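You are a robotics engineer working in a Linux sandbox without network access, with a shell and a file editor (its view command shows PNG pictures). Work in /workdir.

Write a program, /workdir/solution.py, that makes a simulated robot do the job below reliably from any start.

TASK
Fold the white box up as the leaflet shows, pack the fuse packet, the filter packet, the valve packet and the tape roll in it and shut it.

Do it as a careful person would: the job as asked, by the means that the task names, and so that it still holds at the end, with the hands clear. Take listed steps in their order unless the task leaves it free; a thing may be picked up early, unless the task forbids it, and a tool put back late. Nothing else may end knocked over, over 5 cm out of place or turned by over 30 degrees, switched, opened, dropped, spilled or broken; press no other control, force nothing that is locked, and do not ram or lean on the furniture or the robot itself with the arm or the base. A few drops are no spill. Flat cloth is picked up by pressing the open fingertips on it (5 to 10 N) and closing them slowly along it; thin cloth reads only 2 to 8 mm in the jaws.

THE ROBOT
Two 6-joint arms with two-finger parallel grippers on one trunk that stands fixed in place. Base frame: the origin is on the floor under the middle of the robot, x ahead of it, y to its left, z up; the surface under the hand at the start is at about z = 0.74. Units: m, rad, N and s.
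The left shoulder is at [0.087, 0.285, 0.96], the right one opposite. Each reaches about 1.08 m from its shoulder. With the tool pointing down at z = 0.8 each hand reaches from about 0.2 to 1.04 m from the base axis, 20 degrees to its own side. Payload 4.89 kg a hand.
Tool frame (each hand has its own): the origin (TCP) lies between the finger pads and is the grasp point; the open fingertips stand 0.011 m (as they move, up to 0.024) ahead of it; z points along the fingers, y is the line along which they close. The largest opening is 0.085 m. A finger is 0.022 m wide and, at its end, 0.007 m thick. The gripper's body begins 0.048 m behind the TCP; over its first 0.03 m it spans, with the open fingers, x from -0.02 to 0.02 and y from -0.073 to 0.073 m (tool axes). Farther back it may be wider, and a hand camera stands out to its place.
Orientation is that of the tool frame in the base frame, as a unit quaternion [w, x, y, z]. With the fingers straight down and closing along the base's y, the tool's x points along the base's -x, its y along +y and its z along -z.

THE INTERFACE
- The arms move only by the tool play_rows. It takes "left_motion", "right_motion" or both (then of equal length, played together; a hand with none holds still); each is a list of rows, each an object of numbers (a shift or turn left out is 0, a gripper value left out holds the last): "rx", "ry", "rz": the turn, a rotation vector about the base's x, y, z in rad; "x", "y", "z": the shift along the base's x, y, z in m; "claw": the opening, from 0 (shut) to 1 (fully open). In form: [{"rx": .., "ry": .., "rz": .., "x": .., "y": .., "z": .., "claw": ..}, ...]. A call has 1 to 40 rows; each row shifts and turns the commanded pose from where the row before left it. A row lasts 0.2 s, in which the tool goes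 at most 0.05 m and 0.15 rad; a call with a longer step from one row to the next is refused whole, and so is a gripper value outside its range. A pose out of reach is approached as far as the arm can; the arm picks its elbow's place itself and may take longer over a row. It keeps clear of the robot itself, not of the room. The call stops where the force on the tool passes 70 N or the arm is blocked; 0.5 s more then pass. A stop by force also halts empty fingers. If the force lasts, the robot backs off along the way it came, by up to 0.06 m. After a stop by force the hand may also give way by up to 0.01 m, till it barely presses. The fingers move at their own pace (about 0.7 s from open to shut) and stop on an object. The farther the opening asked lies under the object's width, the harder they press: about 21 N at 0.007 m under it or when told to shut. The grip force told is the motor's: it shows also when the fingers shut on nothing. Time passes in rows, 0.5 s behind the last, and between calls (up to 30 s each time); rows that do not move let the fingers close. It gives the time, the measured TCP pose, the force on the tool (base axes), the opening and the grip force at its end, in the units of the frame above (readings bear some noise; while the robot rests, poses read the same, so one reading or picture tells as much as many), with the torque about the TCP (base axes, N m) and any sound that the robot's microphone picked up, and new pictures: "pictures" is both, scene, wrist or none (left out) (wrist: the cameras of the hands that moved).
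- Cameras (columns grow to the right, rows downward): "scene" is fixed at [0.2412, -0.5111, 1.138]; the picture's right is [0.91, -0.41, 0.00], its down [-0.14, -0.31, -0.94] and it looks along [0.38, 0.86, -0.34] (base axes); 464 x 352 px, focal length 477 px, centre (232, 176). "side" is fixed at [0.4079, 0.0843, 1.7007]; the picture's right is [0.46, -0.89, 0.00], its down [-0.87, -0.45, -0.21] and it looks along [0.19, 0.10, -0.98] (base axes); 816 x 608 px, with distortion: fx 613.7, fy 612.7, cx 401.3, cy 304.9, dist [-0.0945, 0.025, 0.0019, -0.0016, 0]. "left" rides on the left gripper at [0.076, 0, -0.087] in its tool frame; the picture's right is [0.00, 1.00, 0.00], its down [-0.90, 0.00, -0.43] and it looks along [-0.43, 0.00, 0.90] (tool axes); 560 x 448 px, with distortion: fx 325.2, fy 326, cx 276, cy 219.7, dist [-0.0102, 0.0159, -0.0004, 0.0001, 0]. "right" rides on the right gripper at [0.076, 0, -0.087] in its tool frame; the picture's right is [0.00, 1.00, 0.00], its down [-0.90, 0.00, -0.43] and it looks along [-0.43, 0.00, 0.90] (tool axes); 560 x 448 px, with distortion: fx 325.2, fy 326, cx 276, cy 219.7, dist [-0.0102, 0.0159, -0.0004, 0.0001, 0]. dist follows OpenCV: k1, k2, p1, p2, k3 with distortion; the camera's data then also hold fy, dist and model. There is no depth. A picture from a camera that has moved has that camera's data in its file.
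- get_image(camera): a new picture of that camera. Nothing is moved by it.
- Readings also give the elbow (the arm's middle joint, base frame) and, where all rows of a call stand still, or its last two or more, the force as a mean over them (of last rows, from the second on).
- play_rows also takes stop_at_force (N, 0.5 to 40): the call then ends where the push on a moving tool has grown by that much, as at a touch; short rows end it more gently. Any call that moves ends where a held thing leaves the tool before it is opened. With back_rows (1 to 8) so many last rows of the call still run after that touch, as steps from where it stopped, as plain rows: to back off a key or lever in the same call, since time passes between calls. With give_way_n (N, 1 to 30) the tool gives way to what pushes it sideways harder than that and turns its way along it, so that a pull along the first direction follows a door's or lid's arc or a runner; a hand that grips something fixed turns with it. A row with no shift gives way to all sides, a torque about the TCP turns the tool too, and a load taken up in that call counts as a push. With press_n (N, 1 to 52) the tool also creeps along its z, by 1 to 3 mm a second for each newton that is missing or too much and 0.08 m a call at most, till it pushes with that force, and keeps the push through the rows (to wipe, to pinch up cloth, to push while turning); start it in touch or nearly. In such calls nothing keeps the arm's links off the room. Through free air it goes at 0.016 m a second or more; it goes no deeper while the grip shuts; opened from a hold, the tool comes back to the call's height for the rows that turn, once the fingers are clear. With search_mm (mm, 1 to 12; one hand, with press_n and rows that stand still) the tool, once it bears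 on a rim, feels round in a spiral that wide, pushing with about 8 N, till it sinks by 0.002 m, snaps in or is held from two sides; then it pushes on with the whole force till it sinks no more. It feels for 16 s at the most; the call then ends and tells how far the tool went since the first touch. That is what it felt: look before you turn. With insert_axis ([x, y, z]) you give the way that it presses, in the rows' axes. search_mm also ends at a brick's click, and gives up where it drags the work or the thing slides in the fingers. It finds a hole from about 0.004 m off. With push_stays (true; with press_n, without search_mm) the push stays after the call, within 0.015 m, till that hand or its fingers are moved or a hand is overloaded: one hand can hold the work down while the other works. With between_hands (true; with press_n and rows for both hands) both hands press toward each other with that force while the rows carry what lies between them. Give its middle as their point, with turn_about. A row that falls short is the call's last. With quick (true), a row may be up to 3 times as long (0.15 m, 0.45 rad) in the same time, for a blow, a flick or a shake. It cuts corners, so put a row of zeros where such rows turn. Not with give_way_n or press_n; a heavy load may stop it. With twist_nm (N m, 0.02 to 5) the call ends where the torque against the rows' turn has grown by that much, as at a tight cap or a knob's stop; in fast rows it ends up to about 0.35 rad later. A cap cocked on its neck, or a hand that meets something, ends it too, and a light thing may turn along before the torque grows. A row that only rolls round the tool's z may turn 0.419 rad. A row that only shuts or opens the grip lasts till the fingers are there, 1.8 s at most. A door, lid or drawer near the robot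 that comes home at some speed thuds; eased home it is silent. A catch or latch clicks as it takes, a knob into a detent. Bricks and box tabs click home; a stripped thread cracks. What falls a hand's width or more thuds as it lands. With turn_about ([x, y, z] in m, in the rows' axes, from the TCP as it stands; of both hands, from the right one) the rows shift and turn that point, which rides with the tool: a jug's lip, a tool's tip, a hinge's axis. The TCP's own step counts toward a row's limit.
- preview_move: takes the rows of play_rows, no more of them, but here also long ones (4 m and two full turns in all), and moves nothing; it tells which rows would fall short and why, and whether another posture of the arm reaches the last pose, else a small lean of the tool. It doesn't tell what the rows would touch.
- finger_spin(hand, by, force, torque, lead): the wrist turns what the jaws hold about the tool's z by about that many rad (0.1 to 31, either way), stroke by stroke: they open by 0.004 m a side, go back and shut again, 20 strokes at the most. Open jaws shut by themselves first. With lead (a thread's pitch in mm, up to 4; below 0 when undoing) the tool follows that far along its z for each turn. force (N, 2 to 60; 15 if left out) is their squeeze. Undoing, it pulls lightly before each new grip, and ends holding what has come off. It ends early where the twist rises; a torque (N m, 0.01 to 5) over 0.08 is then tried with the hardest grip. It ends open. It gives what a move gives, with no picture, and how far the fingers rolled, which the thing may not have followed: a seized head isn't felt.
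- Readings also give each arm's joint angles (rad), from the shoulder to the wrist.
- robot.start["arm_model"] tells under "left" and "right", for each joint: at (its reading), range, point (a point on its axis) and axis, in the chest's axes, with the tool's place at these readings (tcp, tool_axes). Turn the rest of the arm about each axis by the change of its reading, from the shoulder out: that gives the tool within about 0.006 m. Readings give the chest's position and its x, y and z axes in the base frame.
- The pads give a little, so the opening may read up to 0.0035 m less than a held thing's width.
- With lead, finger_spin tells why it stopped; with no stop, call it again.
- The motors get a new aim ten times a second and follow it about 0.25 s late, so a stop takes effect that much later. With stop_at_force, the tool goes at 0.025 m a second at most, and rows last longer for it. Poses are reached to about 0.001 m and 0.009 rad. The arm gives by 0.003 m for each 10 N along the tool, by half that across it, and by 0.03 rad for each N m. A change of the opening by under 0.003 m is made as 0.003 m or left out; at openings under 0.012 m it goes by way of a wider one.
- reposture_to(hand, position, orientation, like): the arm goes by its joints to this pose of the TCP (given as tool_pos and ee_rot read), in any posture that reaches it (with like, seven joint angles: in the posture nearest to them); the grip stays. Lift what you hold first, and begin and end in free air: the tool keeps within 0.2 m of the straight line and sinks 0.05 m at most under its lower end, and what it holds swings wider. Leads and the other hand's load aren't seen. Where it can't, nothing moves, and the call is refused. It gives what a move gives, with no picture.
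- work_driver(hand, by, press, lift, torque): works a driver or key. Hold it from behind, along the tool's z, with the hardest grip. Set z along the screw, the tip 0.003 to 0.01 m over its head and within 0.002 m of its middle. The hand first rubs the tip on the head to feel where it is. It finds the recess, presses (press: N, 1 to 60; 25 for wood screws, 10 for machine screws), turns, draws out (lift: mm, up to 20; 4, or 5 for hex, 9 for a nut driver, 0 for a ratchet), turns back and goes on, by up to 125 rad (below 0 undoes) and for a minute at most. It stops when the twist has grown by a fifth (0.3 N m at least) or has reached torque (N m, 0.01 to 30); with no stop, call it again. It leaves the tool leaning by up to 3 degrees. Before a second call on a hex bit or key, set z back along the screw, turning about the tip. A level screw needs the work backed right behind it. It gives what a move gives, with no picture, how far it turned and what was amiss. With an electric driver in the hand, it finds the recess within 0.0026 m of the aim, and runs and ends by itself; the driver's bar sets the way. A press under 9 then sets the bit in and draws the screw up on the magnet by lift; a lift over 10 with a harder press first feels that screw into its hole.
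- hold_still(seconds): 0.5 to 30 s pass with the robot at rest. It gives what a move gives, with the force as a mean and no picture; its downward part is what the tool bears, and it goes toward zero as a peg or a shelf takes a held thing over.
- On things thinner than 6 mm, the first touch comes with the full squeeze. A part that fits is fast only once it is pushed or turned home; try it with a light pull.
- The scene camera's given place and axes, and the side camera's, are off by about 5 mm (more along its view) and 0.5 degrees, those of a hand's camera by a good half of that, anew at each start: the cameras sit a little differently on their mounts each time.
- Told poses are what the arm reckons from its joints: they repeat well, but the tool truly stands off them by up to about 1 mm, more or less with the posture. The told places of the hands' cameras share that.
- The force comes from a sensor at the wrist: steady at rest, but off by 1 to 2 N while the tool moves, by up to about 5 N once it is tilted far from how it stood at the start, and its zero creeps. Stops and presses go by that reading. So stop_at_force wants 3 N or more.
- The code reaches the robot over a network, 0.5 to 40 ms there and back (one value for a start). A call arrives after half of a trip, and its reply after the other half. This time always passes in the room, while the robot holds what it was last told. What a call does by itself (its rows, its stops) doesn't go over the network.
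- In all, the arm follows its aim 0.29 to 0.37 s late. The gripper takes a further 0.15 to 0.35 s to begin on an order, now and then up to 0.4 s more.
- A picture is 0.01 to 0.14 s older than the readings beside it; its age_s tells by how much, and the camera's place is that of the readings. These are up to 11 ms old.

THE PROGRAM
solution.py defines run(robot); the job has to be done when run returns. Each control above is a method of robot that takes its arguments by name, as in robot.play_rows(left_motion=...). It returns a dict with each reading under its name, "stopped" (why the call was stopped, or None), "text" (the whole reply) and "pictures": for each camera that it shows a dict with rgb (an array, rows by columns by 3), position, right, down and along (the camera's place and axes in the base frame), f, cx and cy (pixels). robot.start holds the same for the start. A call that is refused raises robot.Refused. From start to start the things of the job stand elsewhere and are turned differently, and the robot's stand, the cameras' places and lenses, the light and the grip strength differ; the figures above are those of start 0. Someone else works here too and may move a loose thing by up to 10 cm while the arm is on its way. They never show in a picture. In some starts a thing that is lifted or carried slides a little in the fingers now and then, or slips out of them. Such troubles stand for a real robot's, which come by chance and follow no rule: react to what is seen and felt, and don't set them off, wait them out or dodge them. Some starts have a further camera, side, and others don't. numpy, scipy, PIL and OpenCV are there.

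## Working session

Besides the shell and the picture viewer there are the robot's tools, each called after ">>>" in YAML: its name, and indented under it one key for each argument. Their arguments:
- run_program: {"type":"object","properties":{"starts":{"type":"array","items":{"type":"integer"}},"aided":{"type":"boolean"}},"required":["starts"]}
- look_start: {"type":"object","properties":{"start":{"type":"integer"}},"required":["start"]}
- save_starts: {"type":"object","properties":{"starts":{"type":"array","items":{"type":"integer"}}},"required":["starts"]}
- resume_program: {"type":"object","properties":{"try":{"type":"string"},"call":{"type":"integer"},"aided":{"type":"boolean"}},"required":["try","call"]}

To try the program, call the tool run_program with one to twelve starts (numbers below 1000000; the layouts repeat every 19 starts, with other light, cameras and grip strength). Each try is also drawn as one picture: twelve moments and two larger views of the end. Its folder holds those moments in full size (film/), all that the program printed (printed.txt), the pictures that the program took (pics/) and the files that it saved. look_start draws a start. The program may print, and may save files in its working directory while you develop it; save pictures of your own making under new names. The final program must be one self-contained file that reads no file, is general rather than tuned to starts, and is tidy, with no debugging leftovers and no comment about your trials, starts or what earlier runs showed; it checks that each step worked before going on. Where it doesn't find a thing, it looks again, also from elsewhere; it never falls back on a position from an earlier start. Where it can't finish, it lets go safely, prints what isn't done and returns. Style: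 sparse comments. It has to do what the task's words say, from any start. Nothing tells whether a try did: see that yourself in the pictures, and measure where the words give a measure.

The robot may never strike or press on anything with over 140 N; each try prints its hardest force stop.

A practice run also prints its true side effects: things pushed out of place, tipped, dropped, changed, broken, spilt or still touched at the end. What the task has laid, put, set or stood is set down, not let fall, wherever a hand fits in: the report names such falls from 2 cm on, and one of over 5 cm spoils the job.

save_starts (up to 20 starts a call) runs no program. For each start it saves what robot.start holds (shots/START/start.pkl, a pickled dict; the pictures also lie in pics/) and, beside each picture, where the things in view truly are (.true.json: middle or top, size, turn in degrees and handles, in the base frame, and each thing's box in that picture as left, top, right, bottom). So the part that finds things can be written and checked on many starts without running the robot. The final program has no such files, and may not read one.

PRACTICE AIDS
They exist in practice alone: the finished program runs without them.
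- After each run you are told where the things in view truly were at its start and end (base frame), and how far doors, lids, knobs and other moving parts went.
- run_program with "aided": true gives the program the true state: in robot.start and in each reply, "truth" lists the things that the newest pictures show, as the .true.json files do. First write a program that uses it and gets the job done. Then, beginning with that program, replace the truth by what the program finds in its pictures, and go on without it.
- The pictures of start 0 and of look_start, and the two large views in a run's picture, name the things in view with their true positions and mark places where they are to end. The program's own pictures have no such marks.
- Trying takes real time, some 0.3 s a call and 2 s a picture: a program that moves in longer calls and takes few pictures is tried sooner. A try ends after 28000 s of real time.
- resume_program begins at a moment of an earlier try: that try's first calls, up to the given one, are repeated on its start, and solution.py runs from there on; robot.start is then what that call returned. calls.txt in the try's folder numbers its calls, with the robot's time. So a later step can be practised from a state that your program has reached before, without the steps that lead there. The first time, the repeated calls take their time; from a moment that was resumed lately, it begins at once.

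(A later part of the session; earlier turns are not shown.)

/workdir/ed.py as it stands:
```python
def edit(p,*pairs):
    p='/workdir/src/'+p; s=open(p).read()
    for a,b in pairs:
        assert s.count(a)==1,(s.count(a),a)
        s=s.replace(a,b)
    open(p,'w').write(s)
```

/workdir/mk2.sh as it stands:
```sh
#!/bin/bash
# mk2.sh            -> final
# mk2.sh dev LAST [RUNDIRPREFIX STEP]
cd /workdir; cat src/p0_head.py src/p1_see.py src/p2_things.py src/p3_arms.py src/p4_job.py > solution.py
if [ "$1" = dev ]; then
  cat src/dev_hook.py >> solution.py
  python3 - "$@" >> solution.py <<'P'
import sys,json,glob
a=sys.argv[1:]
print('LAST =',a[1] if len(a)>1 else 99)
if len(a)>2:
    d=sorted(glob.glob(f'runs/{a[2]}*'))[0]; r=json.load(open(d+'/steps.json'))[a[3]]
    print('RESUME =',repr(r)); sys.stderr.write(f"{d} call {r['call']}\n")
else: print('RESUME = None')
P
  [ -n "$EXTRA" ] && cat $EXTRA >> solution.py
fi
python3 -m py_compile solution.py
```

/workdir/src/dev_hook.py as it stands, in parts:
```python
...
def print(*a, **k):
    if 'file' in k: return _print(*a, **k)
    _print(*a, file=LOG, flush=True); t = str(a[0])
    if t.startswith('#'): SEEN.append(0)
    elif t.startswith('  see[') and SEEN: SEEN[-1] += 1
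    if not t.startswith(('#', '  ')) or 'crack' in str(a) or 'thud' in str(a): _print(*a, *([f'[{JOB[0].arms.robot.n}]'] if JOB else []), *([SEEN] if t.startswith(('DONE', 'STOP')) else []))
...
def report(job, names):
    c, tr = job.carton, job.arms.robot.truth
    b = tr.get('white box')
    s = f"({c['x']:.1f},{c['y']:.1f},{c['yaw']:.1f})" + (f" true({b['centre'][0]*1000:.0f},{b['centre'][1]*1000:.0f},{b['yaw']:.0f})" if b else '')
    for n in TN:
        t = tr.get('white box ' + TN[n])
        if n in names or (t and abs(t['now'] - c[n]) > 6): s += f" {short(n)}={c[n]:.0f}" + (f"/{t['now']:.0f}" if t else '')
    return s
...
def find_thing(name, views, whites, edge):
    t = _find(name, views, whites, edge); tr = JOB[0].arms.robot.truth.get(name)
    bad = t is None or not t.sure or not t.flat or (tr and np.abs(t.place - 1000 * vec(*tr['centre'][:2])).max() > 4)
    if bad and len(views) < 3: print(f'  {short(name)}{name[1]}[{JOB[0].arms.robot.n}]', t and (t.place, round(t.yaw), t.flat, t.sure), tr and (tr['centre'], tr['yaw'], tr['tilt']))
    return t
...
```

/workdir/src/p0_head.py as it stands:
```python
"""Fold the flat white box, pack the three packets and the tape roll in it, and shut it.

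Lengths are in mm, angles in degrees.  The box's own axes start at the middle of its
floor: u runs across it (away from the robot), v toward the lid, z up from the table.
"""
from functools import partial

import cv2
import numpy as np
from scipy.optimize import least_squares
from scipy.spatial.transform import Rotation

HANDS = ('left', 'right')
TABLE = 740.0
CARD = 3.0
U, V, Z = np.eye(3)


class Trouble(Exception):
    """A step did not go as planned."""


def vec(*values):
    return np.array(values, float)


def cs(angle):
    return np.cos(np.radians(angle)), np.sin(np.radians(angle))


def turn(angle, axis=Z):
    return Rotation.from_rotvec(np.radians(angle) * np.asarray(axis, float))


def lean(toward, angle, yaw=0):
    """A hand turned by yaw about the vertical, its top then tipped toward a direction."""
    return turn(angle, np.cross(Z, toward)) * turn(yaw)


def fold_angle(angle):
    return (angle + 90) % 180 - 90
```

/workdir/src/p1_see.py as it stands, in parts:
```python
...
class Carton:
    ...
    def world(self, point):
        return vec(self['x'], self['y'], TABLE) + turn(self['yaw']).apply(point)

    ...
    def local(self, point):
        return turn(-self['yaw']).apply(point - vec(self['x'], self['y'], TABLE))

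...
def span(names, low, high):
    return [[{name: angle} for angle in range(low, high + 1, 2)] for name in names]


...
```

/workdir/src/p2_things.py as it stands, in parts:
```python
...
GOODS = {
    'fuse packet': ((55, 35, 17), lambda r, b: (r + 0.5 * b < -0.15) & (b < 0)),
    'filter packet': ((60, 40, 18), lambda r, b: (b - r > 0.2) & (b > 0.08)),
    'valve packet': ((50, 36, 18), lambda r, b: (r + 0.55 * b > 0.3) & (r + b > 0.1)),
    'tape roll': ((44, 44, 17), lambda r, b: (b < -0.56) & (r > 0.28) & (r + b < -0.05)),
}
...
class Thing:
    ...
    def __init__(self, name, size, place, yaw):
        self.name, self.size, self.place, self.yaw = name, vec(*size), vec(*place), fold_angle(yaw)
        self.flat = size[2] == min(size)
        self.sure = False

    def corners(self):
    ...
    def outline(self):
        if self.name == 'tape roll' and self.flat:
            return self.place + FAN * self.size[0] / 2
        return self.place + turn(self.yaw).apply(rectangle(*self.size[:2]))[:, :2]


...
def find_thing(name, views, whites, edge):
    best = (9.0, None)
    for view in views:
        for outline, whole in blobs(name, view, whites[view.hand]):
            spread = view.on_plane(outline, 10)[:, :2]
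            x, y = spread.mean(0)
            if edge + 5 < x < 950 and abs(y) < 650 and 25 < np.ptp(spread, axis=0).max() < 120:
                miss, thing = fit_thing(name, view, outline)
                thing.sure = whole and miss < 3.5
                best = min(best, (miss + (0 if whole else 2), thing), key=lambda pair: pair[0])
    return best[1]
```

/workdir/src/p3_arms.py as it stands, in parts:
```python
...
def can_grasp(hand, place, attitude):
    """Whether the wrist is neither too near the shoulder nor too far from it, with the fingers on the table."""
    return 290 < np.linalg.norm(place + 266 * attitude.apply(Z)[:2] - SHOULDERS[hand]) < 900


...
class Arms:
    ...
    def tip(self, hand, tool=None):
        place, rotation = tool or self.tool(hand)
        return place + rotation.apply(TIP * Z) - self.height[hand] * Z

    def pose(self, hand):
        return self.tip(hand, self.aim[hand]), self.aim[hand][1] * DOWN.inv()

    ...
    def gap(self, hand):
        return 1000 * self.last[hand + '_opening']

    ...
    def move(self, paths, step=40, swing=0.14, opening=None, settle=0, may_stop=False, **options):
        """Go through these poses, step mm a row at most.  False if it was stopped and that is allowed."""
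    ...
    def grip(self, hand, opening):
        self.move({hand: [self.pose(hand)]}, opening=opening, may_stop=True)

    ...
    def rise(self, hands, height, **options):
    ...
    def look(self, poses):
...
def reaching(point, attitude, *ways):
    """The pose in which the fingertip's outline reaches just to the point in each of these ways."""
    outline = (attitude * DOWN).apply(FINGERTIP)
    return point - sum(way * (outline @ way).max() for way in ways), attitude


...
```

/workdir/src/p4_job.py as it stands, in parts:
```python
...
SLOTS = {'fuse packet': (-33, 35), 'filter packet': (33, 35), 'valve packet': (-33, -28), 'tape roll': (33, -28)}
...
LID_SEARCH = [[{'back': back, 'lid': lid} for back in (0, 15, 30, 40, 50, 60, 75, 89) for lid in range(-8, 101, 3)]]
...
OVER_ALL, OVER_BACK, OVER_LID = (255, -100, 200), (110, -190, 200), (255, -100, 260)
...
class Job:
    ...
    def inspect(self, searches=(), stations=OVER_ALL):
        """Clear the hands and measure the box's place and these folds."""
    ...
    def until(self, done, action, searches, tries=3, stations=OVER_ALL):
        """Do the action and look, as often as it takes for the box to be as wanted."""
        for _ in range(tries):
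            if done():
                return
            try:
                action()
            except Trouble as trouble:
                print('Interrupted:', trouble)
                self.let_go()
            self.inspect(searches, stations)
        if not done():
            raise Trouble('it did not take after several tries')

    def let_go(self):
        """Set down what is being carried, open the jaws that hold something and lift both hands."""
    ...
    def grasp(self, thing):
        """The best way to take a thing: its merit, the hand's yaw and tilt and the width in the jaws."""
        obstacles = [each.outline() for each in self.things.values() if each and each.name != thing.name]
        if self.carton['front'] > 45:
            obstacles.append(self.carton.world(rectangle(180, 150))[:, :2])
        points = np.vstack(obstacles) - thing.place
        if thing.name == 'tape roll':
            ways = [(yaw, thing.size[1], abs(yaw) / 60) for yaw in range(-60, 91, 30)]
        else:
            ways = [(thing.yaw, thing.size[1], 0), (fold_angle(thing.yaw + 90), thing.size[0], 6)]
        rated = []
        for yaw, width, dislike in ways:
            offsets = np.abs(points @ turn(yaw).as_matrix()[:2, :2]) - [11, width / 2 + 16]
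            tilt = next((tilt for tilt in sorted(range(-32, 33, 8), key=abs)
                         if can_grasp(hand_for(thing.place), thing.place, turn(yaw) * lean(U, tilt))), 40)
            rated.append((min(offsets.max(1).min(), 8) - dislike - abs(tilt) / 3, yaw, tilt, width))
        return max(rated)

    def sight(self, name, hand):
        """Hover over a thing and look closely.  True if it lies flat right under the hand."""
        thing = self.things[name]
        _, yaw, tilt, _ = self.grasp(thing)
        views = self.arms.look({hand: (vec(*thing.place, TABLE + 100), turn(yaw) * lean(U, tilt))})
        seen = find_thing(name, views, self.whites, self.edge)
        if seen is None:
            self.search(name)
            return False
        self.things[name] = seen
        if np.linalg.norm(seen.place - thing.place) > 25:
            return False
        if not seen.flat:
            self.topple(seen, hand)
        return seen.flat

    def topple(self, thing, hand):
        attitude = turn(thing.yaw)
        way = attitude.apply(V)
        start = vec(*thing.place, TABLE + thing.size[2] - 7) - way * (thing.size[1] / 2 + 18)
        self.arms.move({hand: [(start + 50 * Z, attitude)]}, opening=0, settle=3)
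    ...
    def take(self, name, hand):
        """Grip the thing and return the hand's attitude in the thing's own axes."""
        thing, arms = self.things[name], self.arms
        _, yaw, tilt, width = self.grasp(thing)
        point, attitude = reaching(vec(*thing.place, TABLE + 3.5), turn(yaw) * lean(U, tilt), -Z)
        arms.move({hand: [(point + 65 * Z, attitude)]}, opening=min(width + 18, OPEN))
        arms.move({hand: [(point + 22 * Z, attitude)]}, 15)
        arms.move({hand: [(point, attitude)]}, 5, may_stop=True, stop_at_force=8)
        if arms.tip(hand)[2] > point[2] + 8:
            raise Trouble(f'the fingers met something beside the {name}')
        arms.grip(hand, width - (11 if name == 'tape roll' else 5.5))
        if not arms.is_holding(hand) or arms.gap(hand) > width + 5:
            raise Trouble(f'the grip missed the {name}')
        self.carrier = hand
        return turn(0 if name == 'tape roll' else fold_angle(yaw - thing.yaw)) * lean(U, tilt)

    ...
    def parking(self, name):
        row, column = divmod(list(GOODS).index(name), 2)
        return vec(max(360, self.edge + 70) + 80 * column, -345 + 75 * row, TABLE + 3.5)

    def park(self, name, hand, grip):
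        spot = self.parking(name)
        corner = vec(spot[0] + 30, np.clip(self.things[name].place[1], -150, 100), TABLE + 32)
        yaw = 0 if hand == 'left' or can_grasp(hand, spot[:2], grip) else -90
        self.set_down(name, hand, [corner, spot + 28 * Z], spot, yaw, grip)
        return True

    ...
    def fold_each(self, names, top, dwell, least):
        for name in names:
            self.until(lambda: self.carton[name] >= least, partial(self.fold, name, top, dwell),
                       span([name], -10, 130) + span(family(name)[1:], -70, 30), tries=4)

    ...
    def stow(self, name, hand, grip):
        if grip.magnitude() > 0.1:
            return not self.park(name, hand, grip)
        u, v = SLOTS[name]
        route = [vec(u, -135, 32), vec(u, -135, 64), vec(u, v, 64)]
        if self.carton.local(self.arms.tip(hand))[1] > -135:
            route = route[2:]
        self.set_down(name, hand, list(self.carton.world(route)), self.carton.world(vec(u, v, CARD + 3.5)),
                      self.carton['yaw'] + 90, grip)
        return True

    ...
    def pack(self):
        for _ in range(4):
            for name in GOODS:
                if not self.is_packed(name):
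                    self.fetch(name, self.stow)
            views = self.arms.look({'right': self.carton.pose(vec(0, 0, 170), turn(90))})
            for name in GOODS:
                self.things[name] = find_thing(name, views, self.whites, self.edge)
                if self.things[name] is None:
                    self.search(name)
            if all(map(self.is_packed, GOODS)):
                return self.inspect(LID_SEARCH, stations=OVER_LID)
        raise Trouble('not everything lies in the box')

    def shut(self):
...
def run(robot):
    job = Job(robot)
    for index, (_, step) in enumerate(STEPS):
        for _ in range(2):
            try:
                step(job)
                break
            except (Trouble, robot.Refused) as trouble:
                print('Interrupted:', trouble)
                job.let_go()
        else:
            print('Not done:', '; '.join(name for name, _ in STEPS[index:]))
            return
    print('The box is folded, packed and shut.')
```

```bash
cd /workdir; for s in 1 17 18 4; do echo == $s; grep -A1 " met " runs/062_start$s/log.txt | grep -v "^--" | sed 's/\. /,/g; s/\.\]/]/g; s/  */ /g; s/ sup.*//; s/true([^)]*)//' | cut -c1-230; done
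```

```text
== 1
 l met [151.5 0.3 0.5] N [11.9 -0.5 0.2] | [20,-2,-0] [8,0,3] | [22, 0, 2] [9,0,4] | [13, 0, 7] [6,0,5] | [ 6, 0,24] [ 5, 0,12] pin [-16, -0, 50]
 see[104] (455.3,19.8,0.1)  fs=92/92 ffe=-38/-37 fbe=-34
 r met [-153.5 0.1 -0.1] N [-13.9 -0.9 5.6] | [-19, 0, 6] [-8,-0, 1] | [-24, -0, 0] [-10, -0, -2] | [-20, -3, 11] [-8,-0, 3] | [-4, 2, 0] [-2, 0,-1] pin [14,-2,43]
 see[119] (447.6,21.4,0.7)  ns=92/92 nfe=-40/-38 nbe=-46
 r met [ 0.1 -193.9 0,] N [ 0.3 -14.1 3.5] | [ 1,-30, 5] [ 0,-9, 1] | [ -0,-33, 7] [ -0,-10, 2] | [ -3,-18, 14] [ 0,-5, 5] | [-1,-4, 2] [-0,-2,-0] pin [ 2,14,44]
 see[162] (444.6,20.3,0.1)  inn=87/84
 l met [137.9 217.9 -0.4] N [ 7.5 -1.9 2,] | [21,-2, 0] [9,1,2] | [24,-3, 2] [10, 1, 3] | [16,-0, 8] [6,1,4] | [ 6,-1, 1] [ 1, 2,-0] pin [-20, 1, 48]
 see[211] (448.3,-49.6,0.0)  fw=95/96
 r met [-138.3 217.2 -0.2] N [-7.5 0.5 0.9] | [-21, 2, 2] [-9, 0, 1] | [-23, 1, 0] [-10, -0, -1] | [-18, -1, 9] [-7, 0, 4] | [-4,-4,23] [ 1, 0,12] pin [18,-5,45]
 see[226] (444.7,-48.9,0.7)  nw=94/95
 l met [ -0.1 334.8 -0.2] N [-0.3 10.9 1.8] | [-2,28, 3] [-0, 8, 1] | [-0,32, 6] [0,9,2] | [-1,15,12] [0,4,5] | [1,3,2] [-1, 1,-0] pin [ -2,-17, 43]
 see[241] (443.4,-45.2,0.7)  fla=68/66
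== 17
 l met [150.3 1.2 -0.3] N [6.1 0.5 2.8] | [20,-1, 0] [8,1,1] | [22, 1, 2] [10, 2, 2] | [14, 1, 7] [7,1,4] | [4,0,2] [ 2, 1,-0] pin [-18, -3, 52]
 see[88] (408.8,20.3,0.5)  fs=92/92 ffe=-38/-37 fbe=-40
 r met [-153.5 -0.4 -0.2] N [-17.1 0.5 6.5] | [-23, 2, 7] [-8,-0, 1] | [-26, -2, 1] [-10, -2, -2] | [-20, -3, 12] [-6,-1, 2] | [-4, 1, 0] [-2,-0,-1] pin [16, 0,45]
 see[103] (401.6,20.0,1.4)  ns=92/93 nfe=-40/-39 nbe=-30
 r met [ -0.1 -194.9 0.2] N [ 2.4 -15.9 0.5] | [ 1,-30, 2] [-0,-9, 1] | [ 1,-33, 7] [ -0,-10, 2] | [ -2,-16, 13] [ 0,-5, 5] | [ 2,-5, 2] [ 1,-1, 1] pin [ 1,16,46]
 see[146] (397.7,17.1,0.4)  inn=144/83
 l met [138.6 217, -0.1] N [11, -2.4 0.6] | [22,-2, 0] [ 8,-0, 2] | [25,-1, 2] [ 9,-0, 3] | [14, 0, 9] [ 5,-0, 5] | [ 5,-0, 1] [ 1, 0,-0] pin [-16, 0, 48]
 see[200] (399.7,-49.8,0.1)  fw=96/96
 r met [-139.1 217.8 -0.3] N [-10.9 -0.8 3.9] | [-24, 2, 6] [-8, 1, 1] | [-26, 0, 1] [-10, -0, -2] | [-19, -3, 12] [-6, 0, 3] | [-5, 0, 3] [-1, 0,-1] pin [16, 2,41]
 see[215] (397.2,-51.4,1.1)  nw=96/95
 l met [ 0.6 333.9 -0.2] N [-2.8 8.3 2.1] | [-4,26, 3] [0,8,1] | [-1,31, 3] [ 0,10, 1] | [-3,16,10] [0,5,4] | [ 1, 5,-1] [ 1, 2,-0] pin [ 2,-16, 46]
 see[230] (395.0,-49.4,1.3)  fla=64/65
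== 18
 l met [149.8 0.3 0.3] N [ 4.1 2.1 -0.6] | [18, 2,-0] [8,0,3] | [19, 2, 0] [9,0,3] | [12, 2, 4] [7,0,4] | [ 6, 4,24] [ 5, 0,12] pin [-18, -4, 51]
 see[97] (408.1,18.6,0.1)  fs=92/91 ffe=-36/-33 fbe=-32
 r met [-152, -0.7 0,] N [-10.3 -0.3 5.6] | [-21, 2, 7] [-8,-1, 1] | [-22, 1, -1] [-11, -1, -2] | [-18, -2, 11] [-7,-1, 2] | [-4, 1, 1] [-3,-0,-0] pin [14, 1,46]
 see[112] (401.0,19.2,0.6)  ns=92/92 nfe=-42/-38 nbe=-46
 r met [ -0.7 -193.5 -0.1] N [ 1.1 -10.3 3.1] | [ -0,-30, 5] [-1,-9, 1] | [ 1,-34, 7] [ -1,-11, 1] | [ -3,-20, 17] [-1,-6, 4] | [ 0,-6, 2] [-1,-1,-1] pin [ 0,16,46]
 see[155] (398.9,17.7,0.2)  inn=88/84
 l met [137.2 217.1 -0,] N [ 7.3 -0.6 -0.7] | [22,-1,-1] [8,0,2] | [24, 1, 3] [9,0,4] | [14,-1, 7] [5,0,5] | [ 5,-0, 0] [0,1,1] pin [-19, -4, 50]
 see[207] (398.4,-53.2,0.2)  fw=96/95
 r met [-140.7 216.4 0,] N [-15.8 0.3 6,] | [-24, -0, 7] [-8,-1, 1] | [-27, -1, 1] [-10, -1, -2] | [-18, -3, 11] [-6,-1, 4] | [-6,-2, 2] [-1,-1,-0] pin [17, 2,39]
 see[222] (395.2,-53.3,1.1)  nw=94/95
 l met [ -1, 334.6 0,] N [-3.9 9.4 1.8] | [-2,26, 2] [-1, 8, 1] | [-3,33, 3] [-1,10, 1] | [-3,17,13] [-1, 5, 4] | [-0, 4, 2] [-1, 1, 0] pin [ -0,-17, 48]
 see[237] (393.4,-48.7,1.3)  fla=70/66
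== 4
 l met [150.5 -0.5 0.3] N [ 9.1 -0.5 0.5] | [21,-1, 0] [ 8,-0, 3] | [23,-2, 4] [ 9,-0, 4] | [13,-0, 7] [6,0,6] | [ 4,-1, 1] [1,0,1] pin [-17, 1, 50]
 see[97] (555.8,18.4,0.7)  fs=92/92 ffe=-36/-35 fbe=-36
 r met [-153.6 -0.3 0.1] N [-14.3 0.3 6.3] | [-19, 0, 7] [-8,-0, 1] | [-23, 0, 1] [-10, -1, -3] | [-19, -3, 11] [-8,-1, 3] | [-3, 0, 1] [-2,-1,-0] pin [14, 0,45]
 see[112] (548.5,19.1,1.4)  ns=92/92 nfe=-40/-38 nbe=-32
 r met [ -0.1 -193, 0.2] N [ -0.6 -10.8 -0.5] | [ -1,-26, 2] [-0,-9, 1] | [ 0,-29, 6] [ -0,-11, 2] | [ -2,-16, 12] [ 0,-5, 5] | [-0,-5, 2] [-0,-2, 1] pin [-0,15,44]
 see[155] (545.8,15.9,1.0)  inn=87/83
 l met [139.2 218.2 0,] N [10.7 -0.1 0.9] | [24,-1, 1] [8,1,2] | [23,-0, 2] [9,1,3] | [14,-0, 8] [6,1,4] | [6,1,2] [2,1,0] pin [-16, 1, 46]
 see[204] (547.3,-51.3,0.4)  fw=95/96
 r met [-138.7 216.7 0.2] N [-10.1 0.1 1.5] | [-22, 0, 3] [-8,-0, 1] | [-24, 0, 0] [-10, -0, -1] | [-17, -3, 10] [-6,-0, 5] | [-2,-2,22] [ 2,-0,12] pin [18, 0,44]
 see[219] (542.4,-50.8,1.2)  nw=96/95
 l met [ -0.2 335.4 0.5] N [-1.7 10.3 0.9] | [-0,22, 1] [-0, 8, 1] | [-1,28, 4] [-0,10, 2] | [0,7,4] [-0, 2, 2] | [1,4,2] [-0, 2, 1] pin [ -2,-12, 42]
 see[234] (541.8,-47.4,1.4)  fla=68/64
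```

```bash
cd /workdir
python3 - <<'E'
from ed import edit
edit('p4_job.py',
('''vec(u, -135, 64), vec(u, v, 64)]''','''vec(u, -135, 70), vec(u, v, 70)]'''),
('''            views = self.arms.look({'right': self.carton.pose(vec(0, 0, 170), turn(90))})
''','''            self.inspect(LID_SEARCH, stations=OVER_LID)
            views = self.arms.look({'right': self.carton.pose(vec(0, 0, 170), turn(90))})
'''),
('''                return self.inspect(LID_SEARCH, stations=OVER_LID)
''','''                return
'''),
('''span([name], -10, 130) + span(family''','''span([name], -10, 110) + span(family'''),
)
edit('dev_hook.py',
('''        try:
            step(job)
            if index in (0, 2): print('  ', report(job, ()), 'edge', job.edge, {h[0]: round(v, 1) for h, v in job.arms.height.items()})
        except (Trouble, robot.Refused) as trouble:
            job.let_go(); print('STOPPED', trouble); return
''','''        for _ in range(2):
            try:
                step(job)
                if index in (0, 2): print('  ', report(job, ()), 'edge', job.edge, {h[0]: round(v, 1) for h, v in job.arms.height.items()})
                break
            except (Trouble, robot.Refused) as trouble:
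                job.let_go(); print('AGAIN', trouble)
        else:
            print('STOPPED'); return
'''))
E
cat > x.py <<'E'

DROPS = {'fuse packet': -82, 'filter packet': -62, 'valve packet': -100, 'tape roll': -76}
_set_down = Job.set_down
def set_down(self, name, hand, route, point, yaw, grip):
    if len(route) == 3 and name in DROPS:
        v = DROPS.pop(name); a = self.arms
        a.rise([hand], 32, step=15)
        a.move({hand: [(p, turn(yaw) * grip) for p in route[:2] + [self.carton.world(vec(SLOTS[name][0], v, 70))]]}, 30)
        a.grip(hand, a.gap(hand) + 8)
        raise Trouble('injected drop ' + name)
    _set_down(self, name, hand, route, point, yaw, grip)
Job.set_down = set_down
E
EXTRA=x.py ./mk2.sh dev 99 062_start17 9
```

```text
runs/062_start17 call 247
```

>>> resume_program:
  try: "runs/062_start17"
  call: 247
  aided: true

```text
start 17: the program ran to its end; ended at 915 s after 115 calls; force stops 0; side effects: none; picture: runs/063_start17/film.png
truly, at the start (base frame, m): white box middle [0.41, 0.055, 0.741], turned -17.0 degrees; fuse packet middle [0.651, 0.225, 0.748], turned 108.0 degrees; white box inside top [0.411, 0.057, 0.743], turned -17.0 degrees; filter packet middle [0.616, 0.136, 0.749], turned -94.0 degrees; valve packet middle [0.609, 0.409, 0.749], turned 175.0 degrees; tape roll middle [0.63, 0.005, 0.748], turned 67.0 degrees; heater bar middle [0.658, -0.21, 0.746], turned 0.0 degrees; drip tray middle [0.658, -0.255, 0.747], turned 0.0 degrees; oblong gasket middle [0.658, -0.315, 0.746], turned 0.0 degrees; white box right front ear middle [0.489, -0.082, 0.741], turned to -0.0 degrees (shut 90.0, open 0.0); white box right side middle [0.521, 0.021, 0.741], turned to 0.0 degrees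 (shut 90.0, open 0.0); dark lid middle [0.658, -0.402, 0.752], turned 0.0 degrees; white box lid flap middle [0.5, 0.344, 0.741], turned to 0.0 degrees (shut 90.0, open 0.0); white box wall top middle [0.371, -0.072, 0.741], turned to -0.0 degrees (shut 90.0, open 0.0); white box front wall middle [0.379, -0.046, 0.741], turned to -0.0 degrees (shut 90.0, open 0.0); white box inner wall middle [0.363, -0.098, 0.741], turned to 0.0 degrees (shut 90.0, open 0.0)
truly, at the end (base frame, m): white box middle [0.395, -0.053, 0.741], turned 1.0 degrees; fuse packet middle [0.361, -0.021, 0.751], turned -90.0 degrees; white box inside top [0.395, -0.051, 0.743], turned 1.0 degrees; filter packet middle [0.426, -0.022, 0.752], turned -89.0 degrees; valve packet middle [0.363, -0.078, 0.752], turned -89.0 degrees; tape roll middle [0.429, -0.085, 0.751], turned -10.0 degrees; white box wall top middle [0.396, -0.131, 0.79], turned to 78.1 degrees (shut 90.0, open 0.0); white box lid middle [0.395, -0.046, 0.788], turned to 93.8 degrees (shut 90.0, open 0.0); white box inner wall middle [0.396, -0.127, 0.767], turned to 100.8 degrees (shut 90.0, open 0.0); white box front wall middle [0.396, -0.134, 0.766], turned to 89.5 degrees (shut 90.0, open 0.0); white box lid flap middle [0.396, -0.123, 0.766], turned to 86.0 degrees (shut 90.0, open 0.0); white box right front ear middle [0.458, -0.13, 0.765], turned to 89.6 degrees (shut 90.0, open 0.0); white box left front ear middle [0.334, -0.132, 0.765], turned to 89.6 degrees (shut 90.0, open 0.0); white box right lid wing middle [0.48, -0.047, 0.769], turned to 95.4 degrees (shut 90.0, open 0.0); white box left lid wing middle [0.31, -0.05, 0.769], turned to 95.2 degrees (shut 90.0, open 0.0); white box right side middle [0.486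, -0.051, 0.766], turned to 90.8 degrees (shut 90.0, open 0.0)
truly, parts that move: white box right front ear turns from 90 (shut) to 0 (open) degrees: -0 at the start, -68.9 to 158.3 on the way, 89.6 at the end; white box right side turns from 90 (shut) to 0 (open) degrees: 0 at the start, 0 to 157.8 on the way, 90.8 at the end; white box lid flap turns from 90 (shut) to 0 (open) degrees: 0 at the start, 0 to 117.6 on the way, 86 at the end; white box wall top turns from 90 (shut) to 0 (open) degrees: -0 at the start, -0 to 80.4 on the way, 78.1 at the end; white box front wall turns from 90 (shut) to 0 (open) degrees: -0 at the start, -0.2 to 90.7 on the way, 89.5 at the end; white box inner wall turns from 90 (shut) to 0 (open) degrees: 0 at the start, 0 to 151.8 on the way, 100.8 at the end; white box right lid wing turns from 90 (shut) to 0 (open) degrees: 0 at the start, 0 to 161.6 on the way, 95.4 at the end; white box lid turns from 90 (shut) to 0 (open) degrees: 0 at the start, -0.4 to 93.8 on the way, 93.8 at the end
Interrupted: injected drop fuse packet [256]
Interrupted: injected drop filter packet [277]
Interrupted: injected drop valve packet [298]
Interrupted: injected drop tape roll [322]
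DONE 915.4 [362] [1, 1]
```

```bash
cd /workdir; cat runs/063_start17/log.txt | cut -c1-200
```

```text
#9 pack [247] t=653
Interrupted: injected drop fuse packet
Interrupted: injected drop filter packet
Interrupted: injected drop valve packet
  vpa[300] (array([ 367. , -171.6]), 1, False, np.True_) ([0.365, -0.172, 0.765], -89.0, 90)
  vpa[304] (array([ 373.7, -152.9]), 79, True, np.True_) ([0.365, -0.156, 0.766], -89.0, 54)
Interrupted: injected drop tape roll
  see[337] (395.3,-46.1,1.2) true(395,-47,1) bac=47 lid=-9/-0 sup 0.77x546
#10 shut [338] t=858
  see[362] (397.0,-51.6,1.5) true(395,-53,1) bac=89 lid=91/94 fla=72/86 sup 0.93x355
DONE 915.4
```

```bash
cd /workdir; python3 - <<'E'
from ed import edit
edit('p4_job.py',
('''        if thing.name == 'tape roll':
            ways''','''        if thing.round:
            ways'''),
('''        """Hover over a thing and look closely.  True if it lies flat right under the hand."""''',
 '''        """Hover over a thing and look closely.  True if it is right under the hand, ready to be taken."""'''),
('''        if not seen.flat:
            self.topple(seen, hand)
        return seen.flat

    def topple(self, thing, hand):
        attitude = turn(thing.yaw)
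        way = attitude.apply(V)
''','''        if not seen.flat and np.linalg.norm(seen.place - self.parking(name)[:2]) < 20:
            self.topple(seen, hand)
            return False
        return True

    def topple(self, thing, hand):
        """Push a thing that stands on edge over, away from the other row of parked goods."""
        attitude = turn(thing.yaw)
        way = attitude.apply(V) * np.sign(thing.place[1] - np.mean([self.parking(name)[1] for name in GOODS]))
'''),
('''        return turn(0 if name == 'tape roll' else''','''        return turn(0 if thing.round else'''),
('''        spot = self.parking(name)
        corner = vec(spot[0] + 30, np.clip(self.things[name].place[1], -150, 100), TABLE + 32)
        yaw = 0 if hand == 'left' or can_grasp(hand, spot[:2], grip) else -90
        self.set_down(name, hand, [corner, spot + 28 * Z], spot, yaw, grip)
''','''        spot, tip = self.parking(name), self.arms.tip(hand)
        u, v, _ = self.carton.local(tip)
        if not self.tabs_home:
            route = [vec(spot[0] + 30, np.clip(tip[1], -150, 100), TABLE + 32)]
        else:
            route = [self.carton.world(vec(u, -135, 70))] if v > -135 else []
        yaw = 0 if hand == 'left' or can_grasp(hand, spot[:2], grip) else -90
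        self.set_down(name, hand, route + [spot + 28 * Z], spot, yaw, grip)
'''),
('''        if grip.magnitude() > 0.1:''','''        if grip.magnitude() > 0.1 or not self.things[name].flat:'''),
)
edit('p2_things.py',
('''        self.sure = False
''','''        self.round = self.flat and name == 'tape roll'
'''),
('''        if self.name == 'tape roll' and self.flat:''','''        if self.round:'''),
('''                thing.sure = whole and miss < 3.5
''',''),
)
edit('dev_hook.py',("or not t.sure ",""),(", t.flat, t.sure)",", t.flat)"))
E
grep -n "sure\b" src/*.py | grep -v measure
cat > x.py <<'E'

DROPS = {'fuse packet': -98, 'filter packet': -56, 'valve packet': -100, 'tape roll': -96}
_set_down = Job.set_down
def set_down(self, name, hand, route, point, yaw, grip):
    if len(route) == 3 and name in DROPS:
        v = DROPS.pop(name); a = self.arms
        a.rise([hand], 32, step=15)
        a.move({hand: [(p, turn(yaw) * grip) for p in route[:2] + [self.carton.world(vec(SLOTS[name][0], v, 70))]]}, 30)
        a.grip(hand, a.gap(hand) + 8)
        raise Trouble('injected drop ' + name)
    _set_down(self, name, hand, route, point, yaw, grip)
Job.set_down = set_down
_load = load
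def load(job, d):
    _load(job, d); job.tabs_home = True
FIRST = [1]
_guide = Job.guide_flap_in
def guide(self):
    if FIRST and FIRST.pop(): return True
    return _guide(self)
Job.guide_flap_in = guide
E
EXTRA=x.py ./mk2.sh dev 99 062_start17 9
```

```text
runs/062_start17 call 247
```

>>> resume_program:
  try: "runs/062_start17"
  call: 247
  aided: true

```text
start 17: the program ran to its end; ended at 855 s after 119 calls; force stops 0; side effects: none; picture: runs/064_start17/film.png
truly, at the start (base frame, m): white box middle [0.41, 0.055, 0.741], turned -17.0 degrees; fuse packet middle [0.651, 0.225, 0.748], turned 108.0 degrees; white box inside top [0.411, 0.057, 0.743], turned -17.0 degrees; filter packet middle [0.616, 0.136, 0.749], turned -94.0 degrees; valve packet middle [0.609, 0.409, 0.749], turned 175.0 degrees; tape roll middle [0.63, 0.005, 0.748], turned 67.0 degrees; heater bar middle [0.658, -0.21, 0.746], turned 0.0 degrees; drip tray middle [0.658, -0.255, 0.747], turned 0.0 degrees; oblong gasket middle [0.658, -0.315, 0.746], turned 0.0 degrees; white box right front ear middle [0.489, -0.082, 0.741], turned to -0.0 degrees (shut 90.0, open 0.0); white box right side middle [0.521, 0.021, 0.741], turned to 0.0 degrees (shut 90.0, open 0.0); dark lid middle [0.658, -0.402, 0.752], turned 0.0 degrees; white box lid flap middle [0.5, 0.344, 0.741], turned to 0.0 degrees (shut 90.0, open 0.0); white box wall top middle [0.371, -0.072, 0.741], turned to -0.0 degrees (shut 90.0, open 0.0); white box front wall middle [0.379, -0.046, 0.741], turned to -0.0 degrees (shut 90.0, open 0.0); white box inner wall middle [0.363, -0.098, 0.741], turned to 0.0 degrees (shut 90.0, open 0.0)
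truly, at the end (base frame, m): white box middle [0.506, -0.088, 0.741], turned -15.0 degrees; fuse packet middle [0.469, -0.035, 0.751], turned -103.0 degrees; white box inside top [0.506, -0.086, 0.743], turned -15.0 degrees; filter packet middle [0.476, -0.139, 0.773], turned 79.0 degrees; valve packet middle [0.36, -0.27, 0.749], turned 180.0 degrees; tape roll middle [0.437, -0.27, 0.748], turned 67.0 degrees; white box wall top middle [0.485, -0.164, 0.789], turned to 92.3 degrees (shut 90.0, open 0.0); white box inner wall middle [0.486, -0.16, 0.766], turned to 86.8 degrees (shut 90.0, open 0.0); white box front wall middle [0.484, -0.167, 0.766], turned to 89.4 degrees (shut 90.0, open 0.0); white box left front ear middle [0.425, -0.147, 0.765], turned to 89.6 degrees (shut 90.0, open 0.0); white box right front ear middle [0.545, -0.18, 0.765], turned to 89.6 degrees (shut 90.0, open 0.0); white box left side middle [0.418, -0.064, 0.766], turned to 90.9 degrees (shut 90.0, open 0.0); white box right side middle [0.593, -0.112, 0.766], turned to 90.8 degrees (shut 90.0, open 0.0); white box left back ear middle [0.464, 0.003, 0.765], turned to 93.0 degrees (shut 90.0, open 0.0); white box right back ear middle [0.588, -0.03, 0.765], turned to 90.9 degrees (shut 90.0, open 0.0); white box back wall middle [0.532, 0.01, 0.756], turned to 36.0 degrees (shut 90.0, open 0.0)
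truly, parts that move: white box right front ear turns from 90 (shut) to 0 (open) degrees: -0 at the start, -0 to 90.1 on the way, 89.6 at the end; white box right side turns from 90 (shut) to 0 (open) degrees: 0 at the start, 0 to 90.9 on the way, 90.8 at the end; white box lid flap turns from 90 (shut) to 0 (open) degrees: 0 at the start, 0 to 62 on the way, 62 at the end; white box wall top turns from 90 (shut) to 0 (open) degrees: -0 at the start, -0 to 94.3 on the way, 92.3 at the end; white box front wall turns from 90 (shut) to 0 (open) degrees: -0 at the start, -0 to 90.6 on the way, 89.4 at the end; white box inner wall turns from 90 (shut) to 0 (open) degrees: 0 at the start, 0 to 100.7 on the way, 86.8 at the end; white box lid turns from 90 (shut) to 0 (open) degrees: 0.2 at the start, 0.1 to 0.2 on the way, 0.1 at the end; white box left lid wing turns from 90 (shut) to 0 (open) degrees: 95.3 at the start, 95.2 to 95.3 on the way, 95.2 at the end
Interrupted: injected drop fuse packet [256]
Interrupted: injected drop filter packet [276]
Interrupted: the fingers met something beside the filter packet [281]
Interrupted: the fingers met something beside the filter packet [287]
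Interrupted: the fingers met something beside the filter packet [292]
Interrupted: the fingers met something beside the filter packet [298]
Interrupted: the fingers met something beside the filter packet [304]
Interrupted: the fingers met something beside the filter packet [310]
Interrupted: the fingers met something beside the filter packet [316]
AGAIN the filter packet could not be moved [318]
Interrupted: the fingers met something beside the filter packet [322]
Interrupted: the fingers met something beside the filter packet [328]
Interrupted: the fingers met something beside the filter packet [334]
Interrupted: the fingers met something beside the filter packet [340]
Interrupted: the fingers met something beside the filter packet [346]
Interrupted: the fingers met something beside the filter packet [352]
Interrupted: the fingers met something beside the filter packet [358]
Interrupted: the fingers met something beside the filter packet [364]
AGAIN the filter packet could not be moved [366]
STOPPED [366] [0]
```

```bash
cd /workdir; cat runs/064_start17/log.txt | cut -c1-200
```

```text
#9 pack [247] t=653
Interrupted: injected drop fuse packet
  fpu[258] (array([ 365.6, -146.9]), 87, True) ([0.365, -0.156, 0.768], -91.0, 58)
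Interrupted: injected drop filter packet
  fpi[278] (array([ 429.1, -114.1]), -84, True) ([0.426, -0.102, 0.773], -88.0, 59)
Interrupted: the fingers met something beside the filter packet
  fpi[284] (array([ 433.1, -116.1]), -89, True) ([0.431, -0.105, 0.773], -88.0, 59)
Interrupted: the fingers met something beside the filter packet
  fpi[289] (array([ 434.5, -116.1]), -84, True) ([0.431, -0.104, 0.773], -89.0, 59)
Interrupted: the fingers met something beside the filter packet
  fpi[295] (array([ 429.3, -118. ]), -89, True) ([0.428, -0.106, 0.774], -87.0, 60)
Interrupted: the fingers met something beside the filter packet
  fpi[301] (array([ 438.2, -119.7]), -84, True) ([0.434, -0.108, 0.773], -94.0, 58)
Interrupted: the fingers met something beside the filter packet
  fpi[307] (array([ 442.4, -121.4]), -89, True) ([0.44, -0.109, 0.774], -89.0, 61)
Interrupted: the fingers met something beside the filter packet
  fpi[313] (array([ 446.8, -122. ]), -84, True) ([0.443, -0.11, 0.774], -91.0, 61)
Interrupted: the fingers met something beside the filter packet
AGAIN the filter packet could not be moved
  fpi[319] (array([ 444.2, -125.3]), -89, True) ([0.442, -0.112, 0.774], -89.0, 66)
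Interrupted: the fingers met something beside the filter packet
  fpi[325] (array([ 447.2, -125.9]), -89, True) ([0.445, -0.113, 0.774], -90.0, 68)
Interrupted: the fingers met something beside the filter packet
  fpi[331] (array([ 452.2, -107.8]), 4, False) ([0.451, -0.104, 0.773], 78.0, 90)
Interrupted: the fingers met something beside the filter packet
  fpi[337] (array([ 452.6, -126.2]), 6, False) ([0.451, -0.123, 0.773], 80.0, 90)
Interrupted: the fingers met something beside the filter packet
  fpi[343] (array([ 458. , -133.3]), 10, False) ([0.455, -0.132, 0.773], 82.0, 90)
Interrupted: the fingers met something beside the filter packet
  fpi[349] (array([ 460.5, -139.3]), 10, False) ([0.457, -0.139, 0.773], 83.0, 90)
Interrupted: the fingers met something beside the filter packet
  fpi[355] (array([ 466.5, -140.3]), 8, False) ([0.465, -0.138, 0.773], 82.0, 90)
Interrupted: the fingers met something beside the filter packet
  fpi[361] (array([ 471.3, -140.8]), 4, False) ([0.469, -0.139, 0.773], 80.0, 90)
Interrupted: the fingers met something beside the filter packet
AGAIN the filter packet could not be moved
STOPPED
```

```bash
cd /workdir; python3 - <<'E'
from ed import edit
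edit('p4_job.py',
('''        point, attitude = reaching(vec(*thing.place, TABLE + 3.5), turn(yaw) * lean(U, tilt), -Z)
''','''        u, v, _ = self.carton.local(vec(*thing.place, 0))
        if self.tabs_home and abs(u) < 110:
            v = min(v, -104) if v < -78 else max(v, -52)
        point, attitude = reaching(self.carton.world(vec(u, v, 3.5)), turn(yaw) * lean(U, tilt), -Z)
'''),
('''        """Grip the thing and return the hand's attitude in the thing's own axes."""''',
 '''        """Grip the thing, well clear of the front wall, and return the hand's attitude in the thing's axes."""'''),
('''                self.let_go()
        raise Trouble(f'the {name} could not be moved')''','''                self.let_go()
                if self.tabs_home:
                    self.inspect(LID_SEARCH, stations=OVER_LID)
        raise Trouble(f'the {name} could not be moved')'''),
)
E
EXTRA=x.py ./mk2.sh dev 99 062_start17 9
```

```text
runs/062_start17 call 247
```

>>> resume_program:
  try: "runs/062_start17"
  call: 247
  aided: true

```text
start 17: the program ran to its end; ended at 1353 s after 226 calls; force stops 3, the hardest at 85 N; side effects: none; picture: runs/065_start17/film.png
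truly, at the start (base frame, m): white box middle [0.41, 0.055, 0.741], turned -17.0 degrees; fuse packet middle [0.651, 0.225, 0.748], turned 108.0 degrees; white box inside top [0.411, 0.057, 0.743], turned -17.0 degrees; filter packet middle [0.616, 0.136, 0.749], turned -94.0 degrees; valve packet middle [0.609, 0.409, 0.749], turned 175.0 degrees; tape roll middle [0.63, 0.005, 0.748], turned 67.0 degrees; heater bar middle [0.658, -0.21, 0.746], turned 0.0 degrees; drip tray middle [0.658, -0.255, 0.747], turned 0.0 degrees; oblong gasket middle [0.658, -0.315, 0.746], turned 0.0 degrees; white box right front ear middle [0.489, -0.082, 0.741], turned to -0.0 degrees (shut 90.0, open 0.0); white box right side middle [0.521, 0.021, 0.741], turned to 0.0 degrees (shut 90.0, open 0.0); dark lid middle [0.658, -0.402, 0.752], turned 0.0 degrees; white box lid flap middle [0.5, 0.344, 0.741], turned to 0.0 degrees (shut 90.0, open 0.0); white box wall top middle [0.371, -0.072, 0.741], turned to -0.0 degrees (shut 90.0, open 0.0); white box front wall middle [0.379, -0.046, 0.741], turned to -0.0 degrees (shut 90.0, open 0.0); white box inner wall middle [0.363, -0.098, 0.741], turned to 0.0 degrees (shut 90.0, open 0.0)
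truly, at the end (base frame, m): white box middle [0.408, -0.182, 0.741], turned 2.0 degrees; fuse packet middle [0.375, -0.147, 0.751], turned 92.0 degrees; white box inside top [0.408, -0.18, 0.743], turned 2.0 degrees; filter packet middle [0.441, -0.147, 0.752], turned 90.0 degrees; valve packet middle [0.376, -0.21, 0.752], turned -88.0 degrees; tape roll middle [0.443, -0.208, 0.751], turned -65.0 degrees; white box lid flap middle [0.406, -0.123, 0.944], turned to -15.7 degrees (shut 90.0, open 0.0); white box wall top middle [0.41, -0.26, 0.79], turned to 78.0 degrees (shut 90.0, open 0.0); white box lid middle [0.406, -0.097, 0.852], turned to 56.2 degrees (shut 90.0, open 0.0); white box left lid wing middle [0.321, -0.117, 0.849], turned to 95.3 degrees (shut 90.0, open 0.0); white box right lid wing middle [0.491, -0.113, 0.849], turned to 95.5 degrees (shut 90.0, open 0.0); white box inner wall middle [0.41, -0.257, 0.767], turned to 101.0 degrees (shut 90.0, open 0.0); white box front wall middle [0.41, -0.264, 0.766], turned to 89.6 degrees (shut 90.0, open 0.0); white box left side middle [0.317, -0.184, 0.766], turned to 91.6 degrees (shut 90.0, open 0.0); white box right side middle [0.499, -0.179, 0.766], turned to 91.6 degrees (shut 90.0, open 0.0); white box back wall middle [0.405, -0.086, 0.761], turned to 53.0 degrees (shut 90.0, open 0.0)
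truly, parts that move: white box right front ear turns from 90 (shut) to 0 (open) degrees: -0 at the start, -0 to 89.6 on the way, 89.6 at the end; white box right side turns from 90 (shut) to 0 (open) degrees: 0 at the start, 0 to 91.6 on the way, 91.6 at the end; white box lid flap turns from 90 (shut) to 0 (open) degrees: 0 at the start, -73.9 to 62 on the way, -15.7 at the end; white box wall top turns from 90 (shut) to 0 (open) degrees: -0 at the start, -0 to 79.3 on the way, 78 at the end; white box front wall turns from 90 (shut) to 0 (open) degrees: -0 at the start, -0 to 90.4 on the way, 89.6 at the end; white box inner wall turns from 90 (shut) to 0 (open) degrees: 0 at the start, 0 to 101.2 on the way, 101 at the end; white box lid turns from 90 (shut) to 0 (open) degrees: 0.2 at the start, -0.1 to 91.8 on the way, 56.2 at the end; white box left lid wing turns from 90 (shut) to 0 (open) degrees: 95.3 at the start, 94.3 to 96.3 on the way, 95.3 at the end
Interrupted: injected drop fuse packet [256]
Interrupted: injected drop filter packet [279]
Interrupted: injected drop valve packet [302]
Interrupted: injected drop tape roll [326]
Interrupted: the grip missed the tape roll [336]
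AGAIN it did not take after several tries [452]
Interrupted: stopped in row 28 (left hand): the force on the tool passed its limit at 75 N (the readings are from after the stop); the commanded pose is now the measured one [456]
Interrupted: stopped in row 30 (left hand): the force on the tool passed its limit at 85 N (the readings are from after the stop); the commanded pose is now the measured one [463]
Interrupted: stopped in row 29 (left hand): the force on the tool passed its limit at 83 N (the readings are from after the stop); the commanded pose is now the measured one [470]
AGAIN it did not take after several tries [473]
STOPPED [473] [7, 6]
```

```bash
cd /workdir; cat runs/065_start17/log.txt | cut -c1-200
```

```text
#9 pack [247] t=653
Interrupted: injected drop fuse packet
  see[259] (394.8,-48.9,1.3) true(394,-50,1) bac=47 lid=-7/0 sup 0.73x545
  fpu[261] (array([ 365.7, -147.1]), 87, True) ([0.364, -0.157, 0.768], -90.0, 57)
Interrupted: injected drop filter packet
  see[282] (395.0,-48.3,1.3) true(394,-50,1) bac=46 lid=-7/-0 sup 0.76x548
  fpi[284] (array([ 432.4, -110.9]), -84, True) ([0.429, -0.1, 0.773], -89.0, 55)
Interrupted: injected drop valve packet
  see[305] (395.1,-48.4,1.4) true(395,-50,1) bac=47 lid=-9/-0 sup 0.76x544
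Interrupted: injected drop tape roll
  see[329] (395.3,-48.3,1.5) true(395,-50,1) bac=47 lid=-9/-0 sup 0.76x550
Interrupted: the grip missed the tape roll
  see[339] (395.3,-48.4,1.5) true(395,-50,1) bac=48 lid=-9/-0 sup 0.76x547
  tra[341] (array([ 347.6, -230.3]), -90, False) ([0.338, -0.232, 0.748], -162.0, 180)
  tra[342] None ([0.338, -0.232, 0.748], -162.0, 180)
  tra[344] None ([0.338, -0.232, 0.748], -162.0, 180)
  see[359] (395.4,-48.4,1.5) true(395,-50,1) bac=47 lid=-9/-0 sup 0.76x547
  see[386] (395.4,-48.4,1.4) true(395,-50,1) bac=48 lid=-10/-0 sup 0.76x547
#10 shut [387] t=1066
  see[406] (396.7,-51.4,1.4) true(396,-53,1) bac=51/50 lid=51/52 fla=-4/1 sup 0.80x303
  see[429] (399.9,-93.0,2.3) true(399,-94,2) bac=60 lid=43/54 fla=94/-13 sup 0.68x335
  see[452] (403.2,-157.0,2.6) true(402,-158,2) bac=87 lid=-5/54 fla=68/-16 sup 0.68x358
AGAIN it did not take after several tries
  [456] stopped in row 28 (left hand): the force on the tool passed its limit at 75 N (the readings are from after the stop); the commanded pose is now the measured one
Interrupted: stopped in row 28 (left hand): the force on the tool passed its limit at 75 N (the readings are from after the stop); the commanded pose is now the measured one
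  see[459] (404.9,-170.1,2.3) true(404,-171,2) bac=86 lid=4/56 fla=60/-16 sup 0.64x363
  [463] stopped in row 30 (left hand): the force on the tool passed its limit at 85 N (the readings are from after the stop); the commanded pose is now the measured one
Interrupted: stopped in row 30 (left hand): the force on the tool passed its limit at 85 N (the readings are from after the stop); the commanded pose is now the measured one
  see[466] (406.7,-175.5,2.1) true(406,-177,2) bac=89/53 lid=1/56 fla=40/-16 sup 0.62x307
  [470] stopped in row 29 (left hand): the force on the tool passed its limit at 83 N (the readings are from after the stop); the commanded pose is now the measured one
Interrupted: stopped in row 29 (left hand): the force on the tool passed its limit at 83 N (the readings are from after the stop); the commanded pose is now the measured one
  see[473] (408.6,-181.2,2.0) true(408,-182,2) bac=75/53 lid=25/56 fla=42/-16 sup 0.61x326
AGAIN it did not take after several tries
STOPPED
```

```bash
cd /workdir; cat > x.py <<'E'

_load = load
def load(job, d):
    _load(job, d); job.tabs_home = True
FIRST = [1, 1]
_guide = Job.guide_flap_in
def guide(self):
    if len(FIRST) == 2 and FIRST.pop(): return False
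    if FIRST and FIRST.pop():
        _guide(self); return False
    return _guide(self)
Job.guide_flap_in = guide
E
EXTRA=x.py ./mk2.sh dev 99 062_start17 10; ls runs/065_start17/pics | grep -v json | sed -n '1,200p' | tr '\n' ' ' | cut -c1-900; grep -n "^34[0-6] " runs/065_start17/moves.txt | cut -c1-170
```

```text
296_left.png 296_right.png 298_right.png 308_left.png 308_right.png 311_right.png 322_right.png 333_left.png 333_right.png 335_right.png 347_right.png 357_left.png 357_right.png 360_right.png 361_right.png 372_right.png 383_left.png 383_right.png 385_right.png 386_right.png 393_left.png 393_right.png 396_right.png 397_right.png 399_left.png 399_right.png 400_left.png 400_right.png 402_right.png 414_left.png 414_right.png 415_right.png 419_right.png 430_right.png 442_left.png 442_right.png 443_right.png 463_left.png 463_right.png 487_left.png 487_right.png 511_left.png 511_right.png 519_left.png 519_right.png 526_left.png 526_right.png 534_left.png 534_right.png 
93:340 934.8 reach_for fetch L[ 63.5 376.  330.6] F[-0.9  0.6 -0.2] o85.2g0 R[  0.5 -99.7 259.8] F[ 1.  -0.1  0.3] o84.8g0
94:341 938.5 look sight L[ 63.4 376.  330.7] F[-1.   0.4  0.2] o85.2g0 R[  34.7 -167.   100.1] F[0.7 0.  0.5] o84.8
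95:342 942.2 look sight L[ 63.4 375.9 330.7] F[-1.1  0.5  0.1] o85.2 R[ -51.9 -180.2  100.3] F[0.7 0.4 0.4] o84.8
96:343 944.1 rise search L[ 63.4 375.9 330.7] F[-0.8  0.   0.1] o85.2g0 R[ -53.3 -180.4  330.1] F[0.7 0.2 0.2] o84.8
97:344 947.8 look search L[ -6.4 348.3 330.7] F[-0.2  0.6 -0.1] o85.2 R[-14.4  29.2 329.9] F[ 0.7  0.  -0.4] o84.8g0
98:345 950.7 look search L[-14.6  48.5 330.1] F[0.  0.7 0.4] o85.2g0 R[ -22.4 -270.9  330.1] F[ 0.8  0.1 -0.1] o84.8
99:346 953.1 reach_for fetch L[ 64.6 377.7 330.2] F[-1.   1.   0.5] o85.2 R[ -22.3 -270.7  330.2] F[ 0.9 -0.2 -0.2] o84.8g0runs/062_start17 call 294
```

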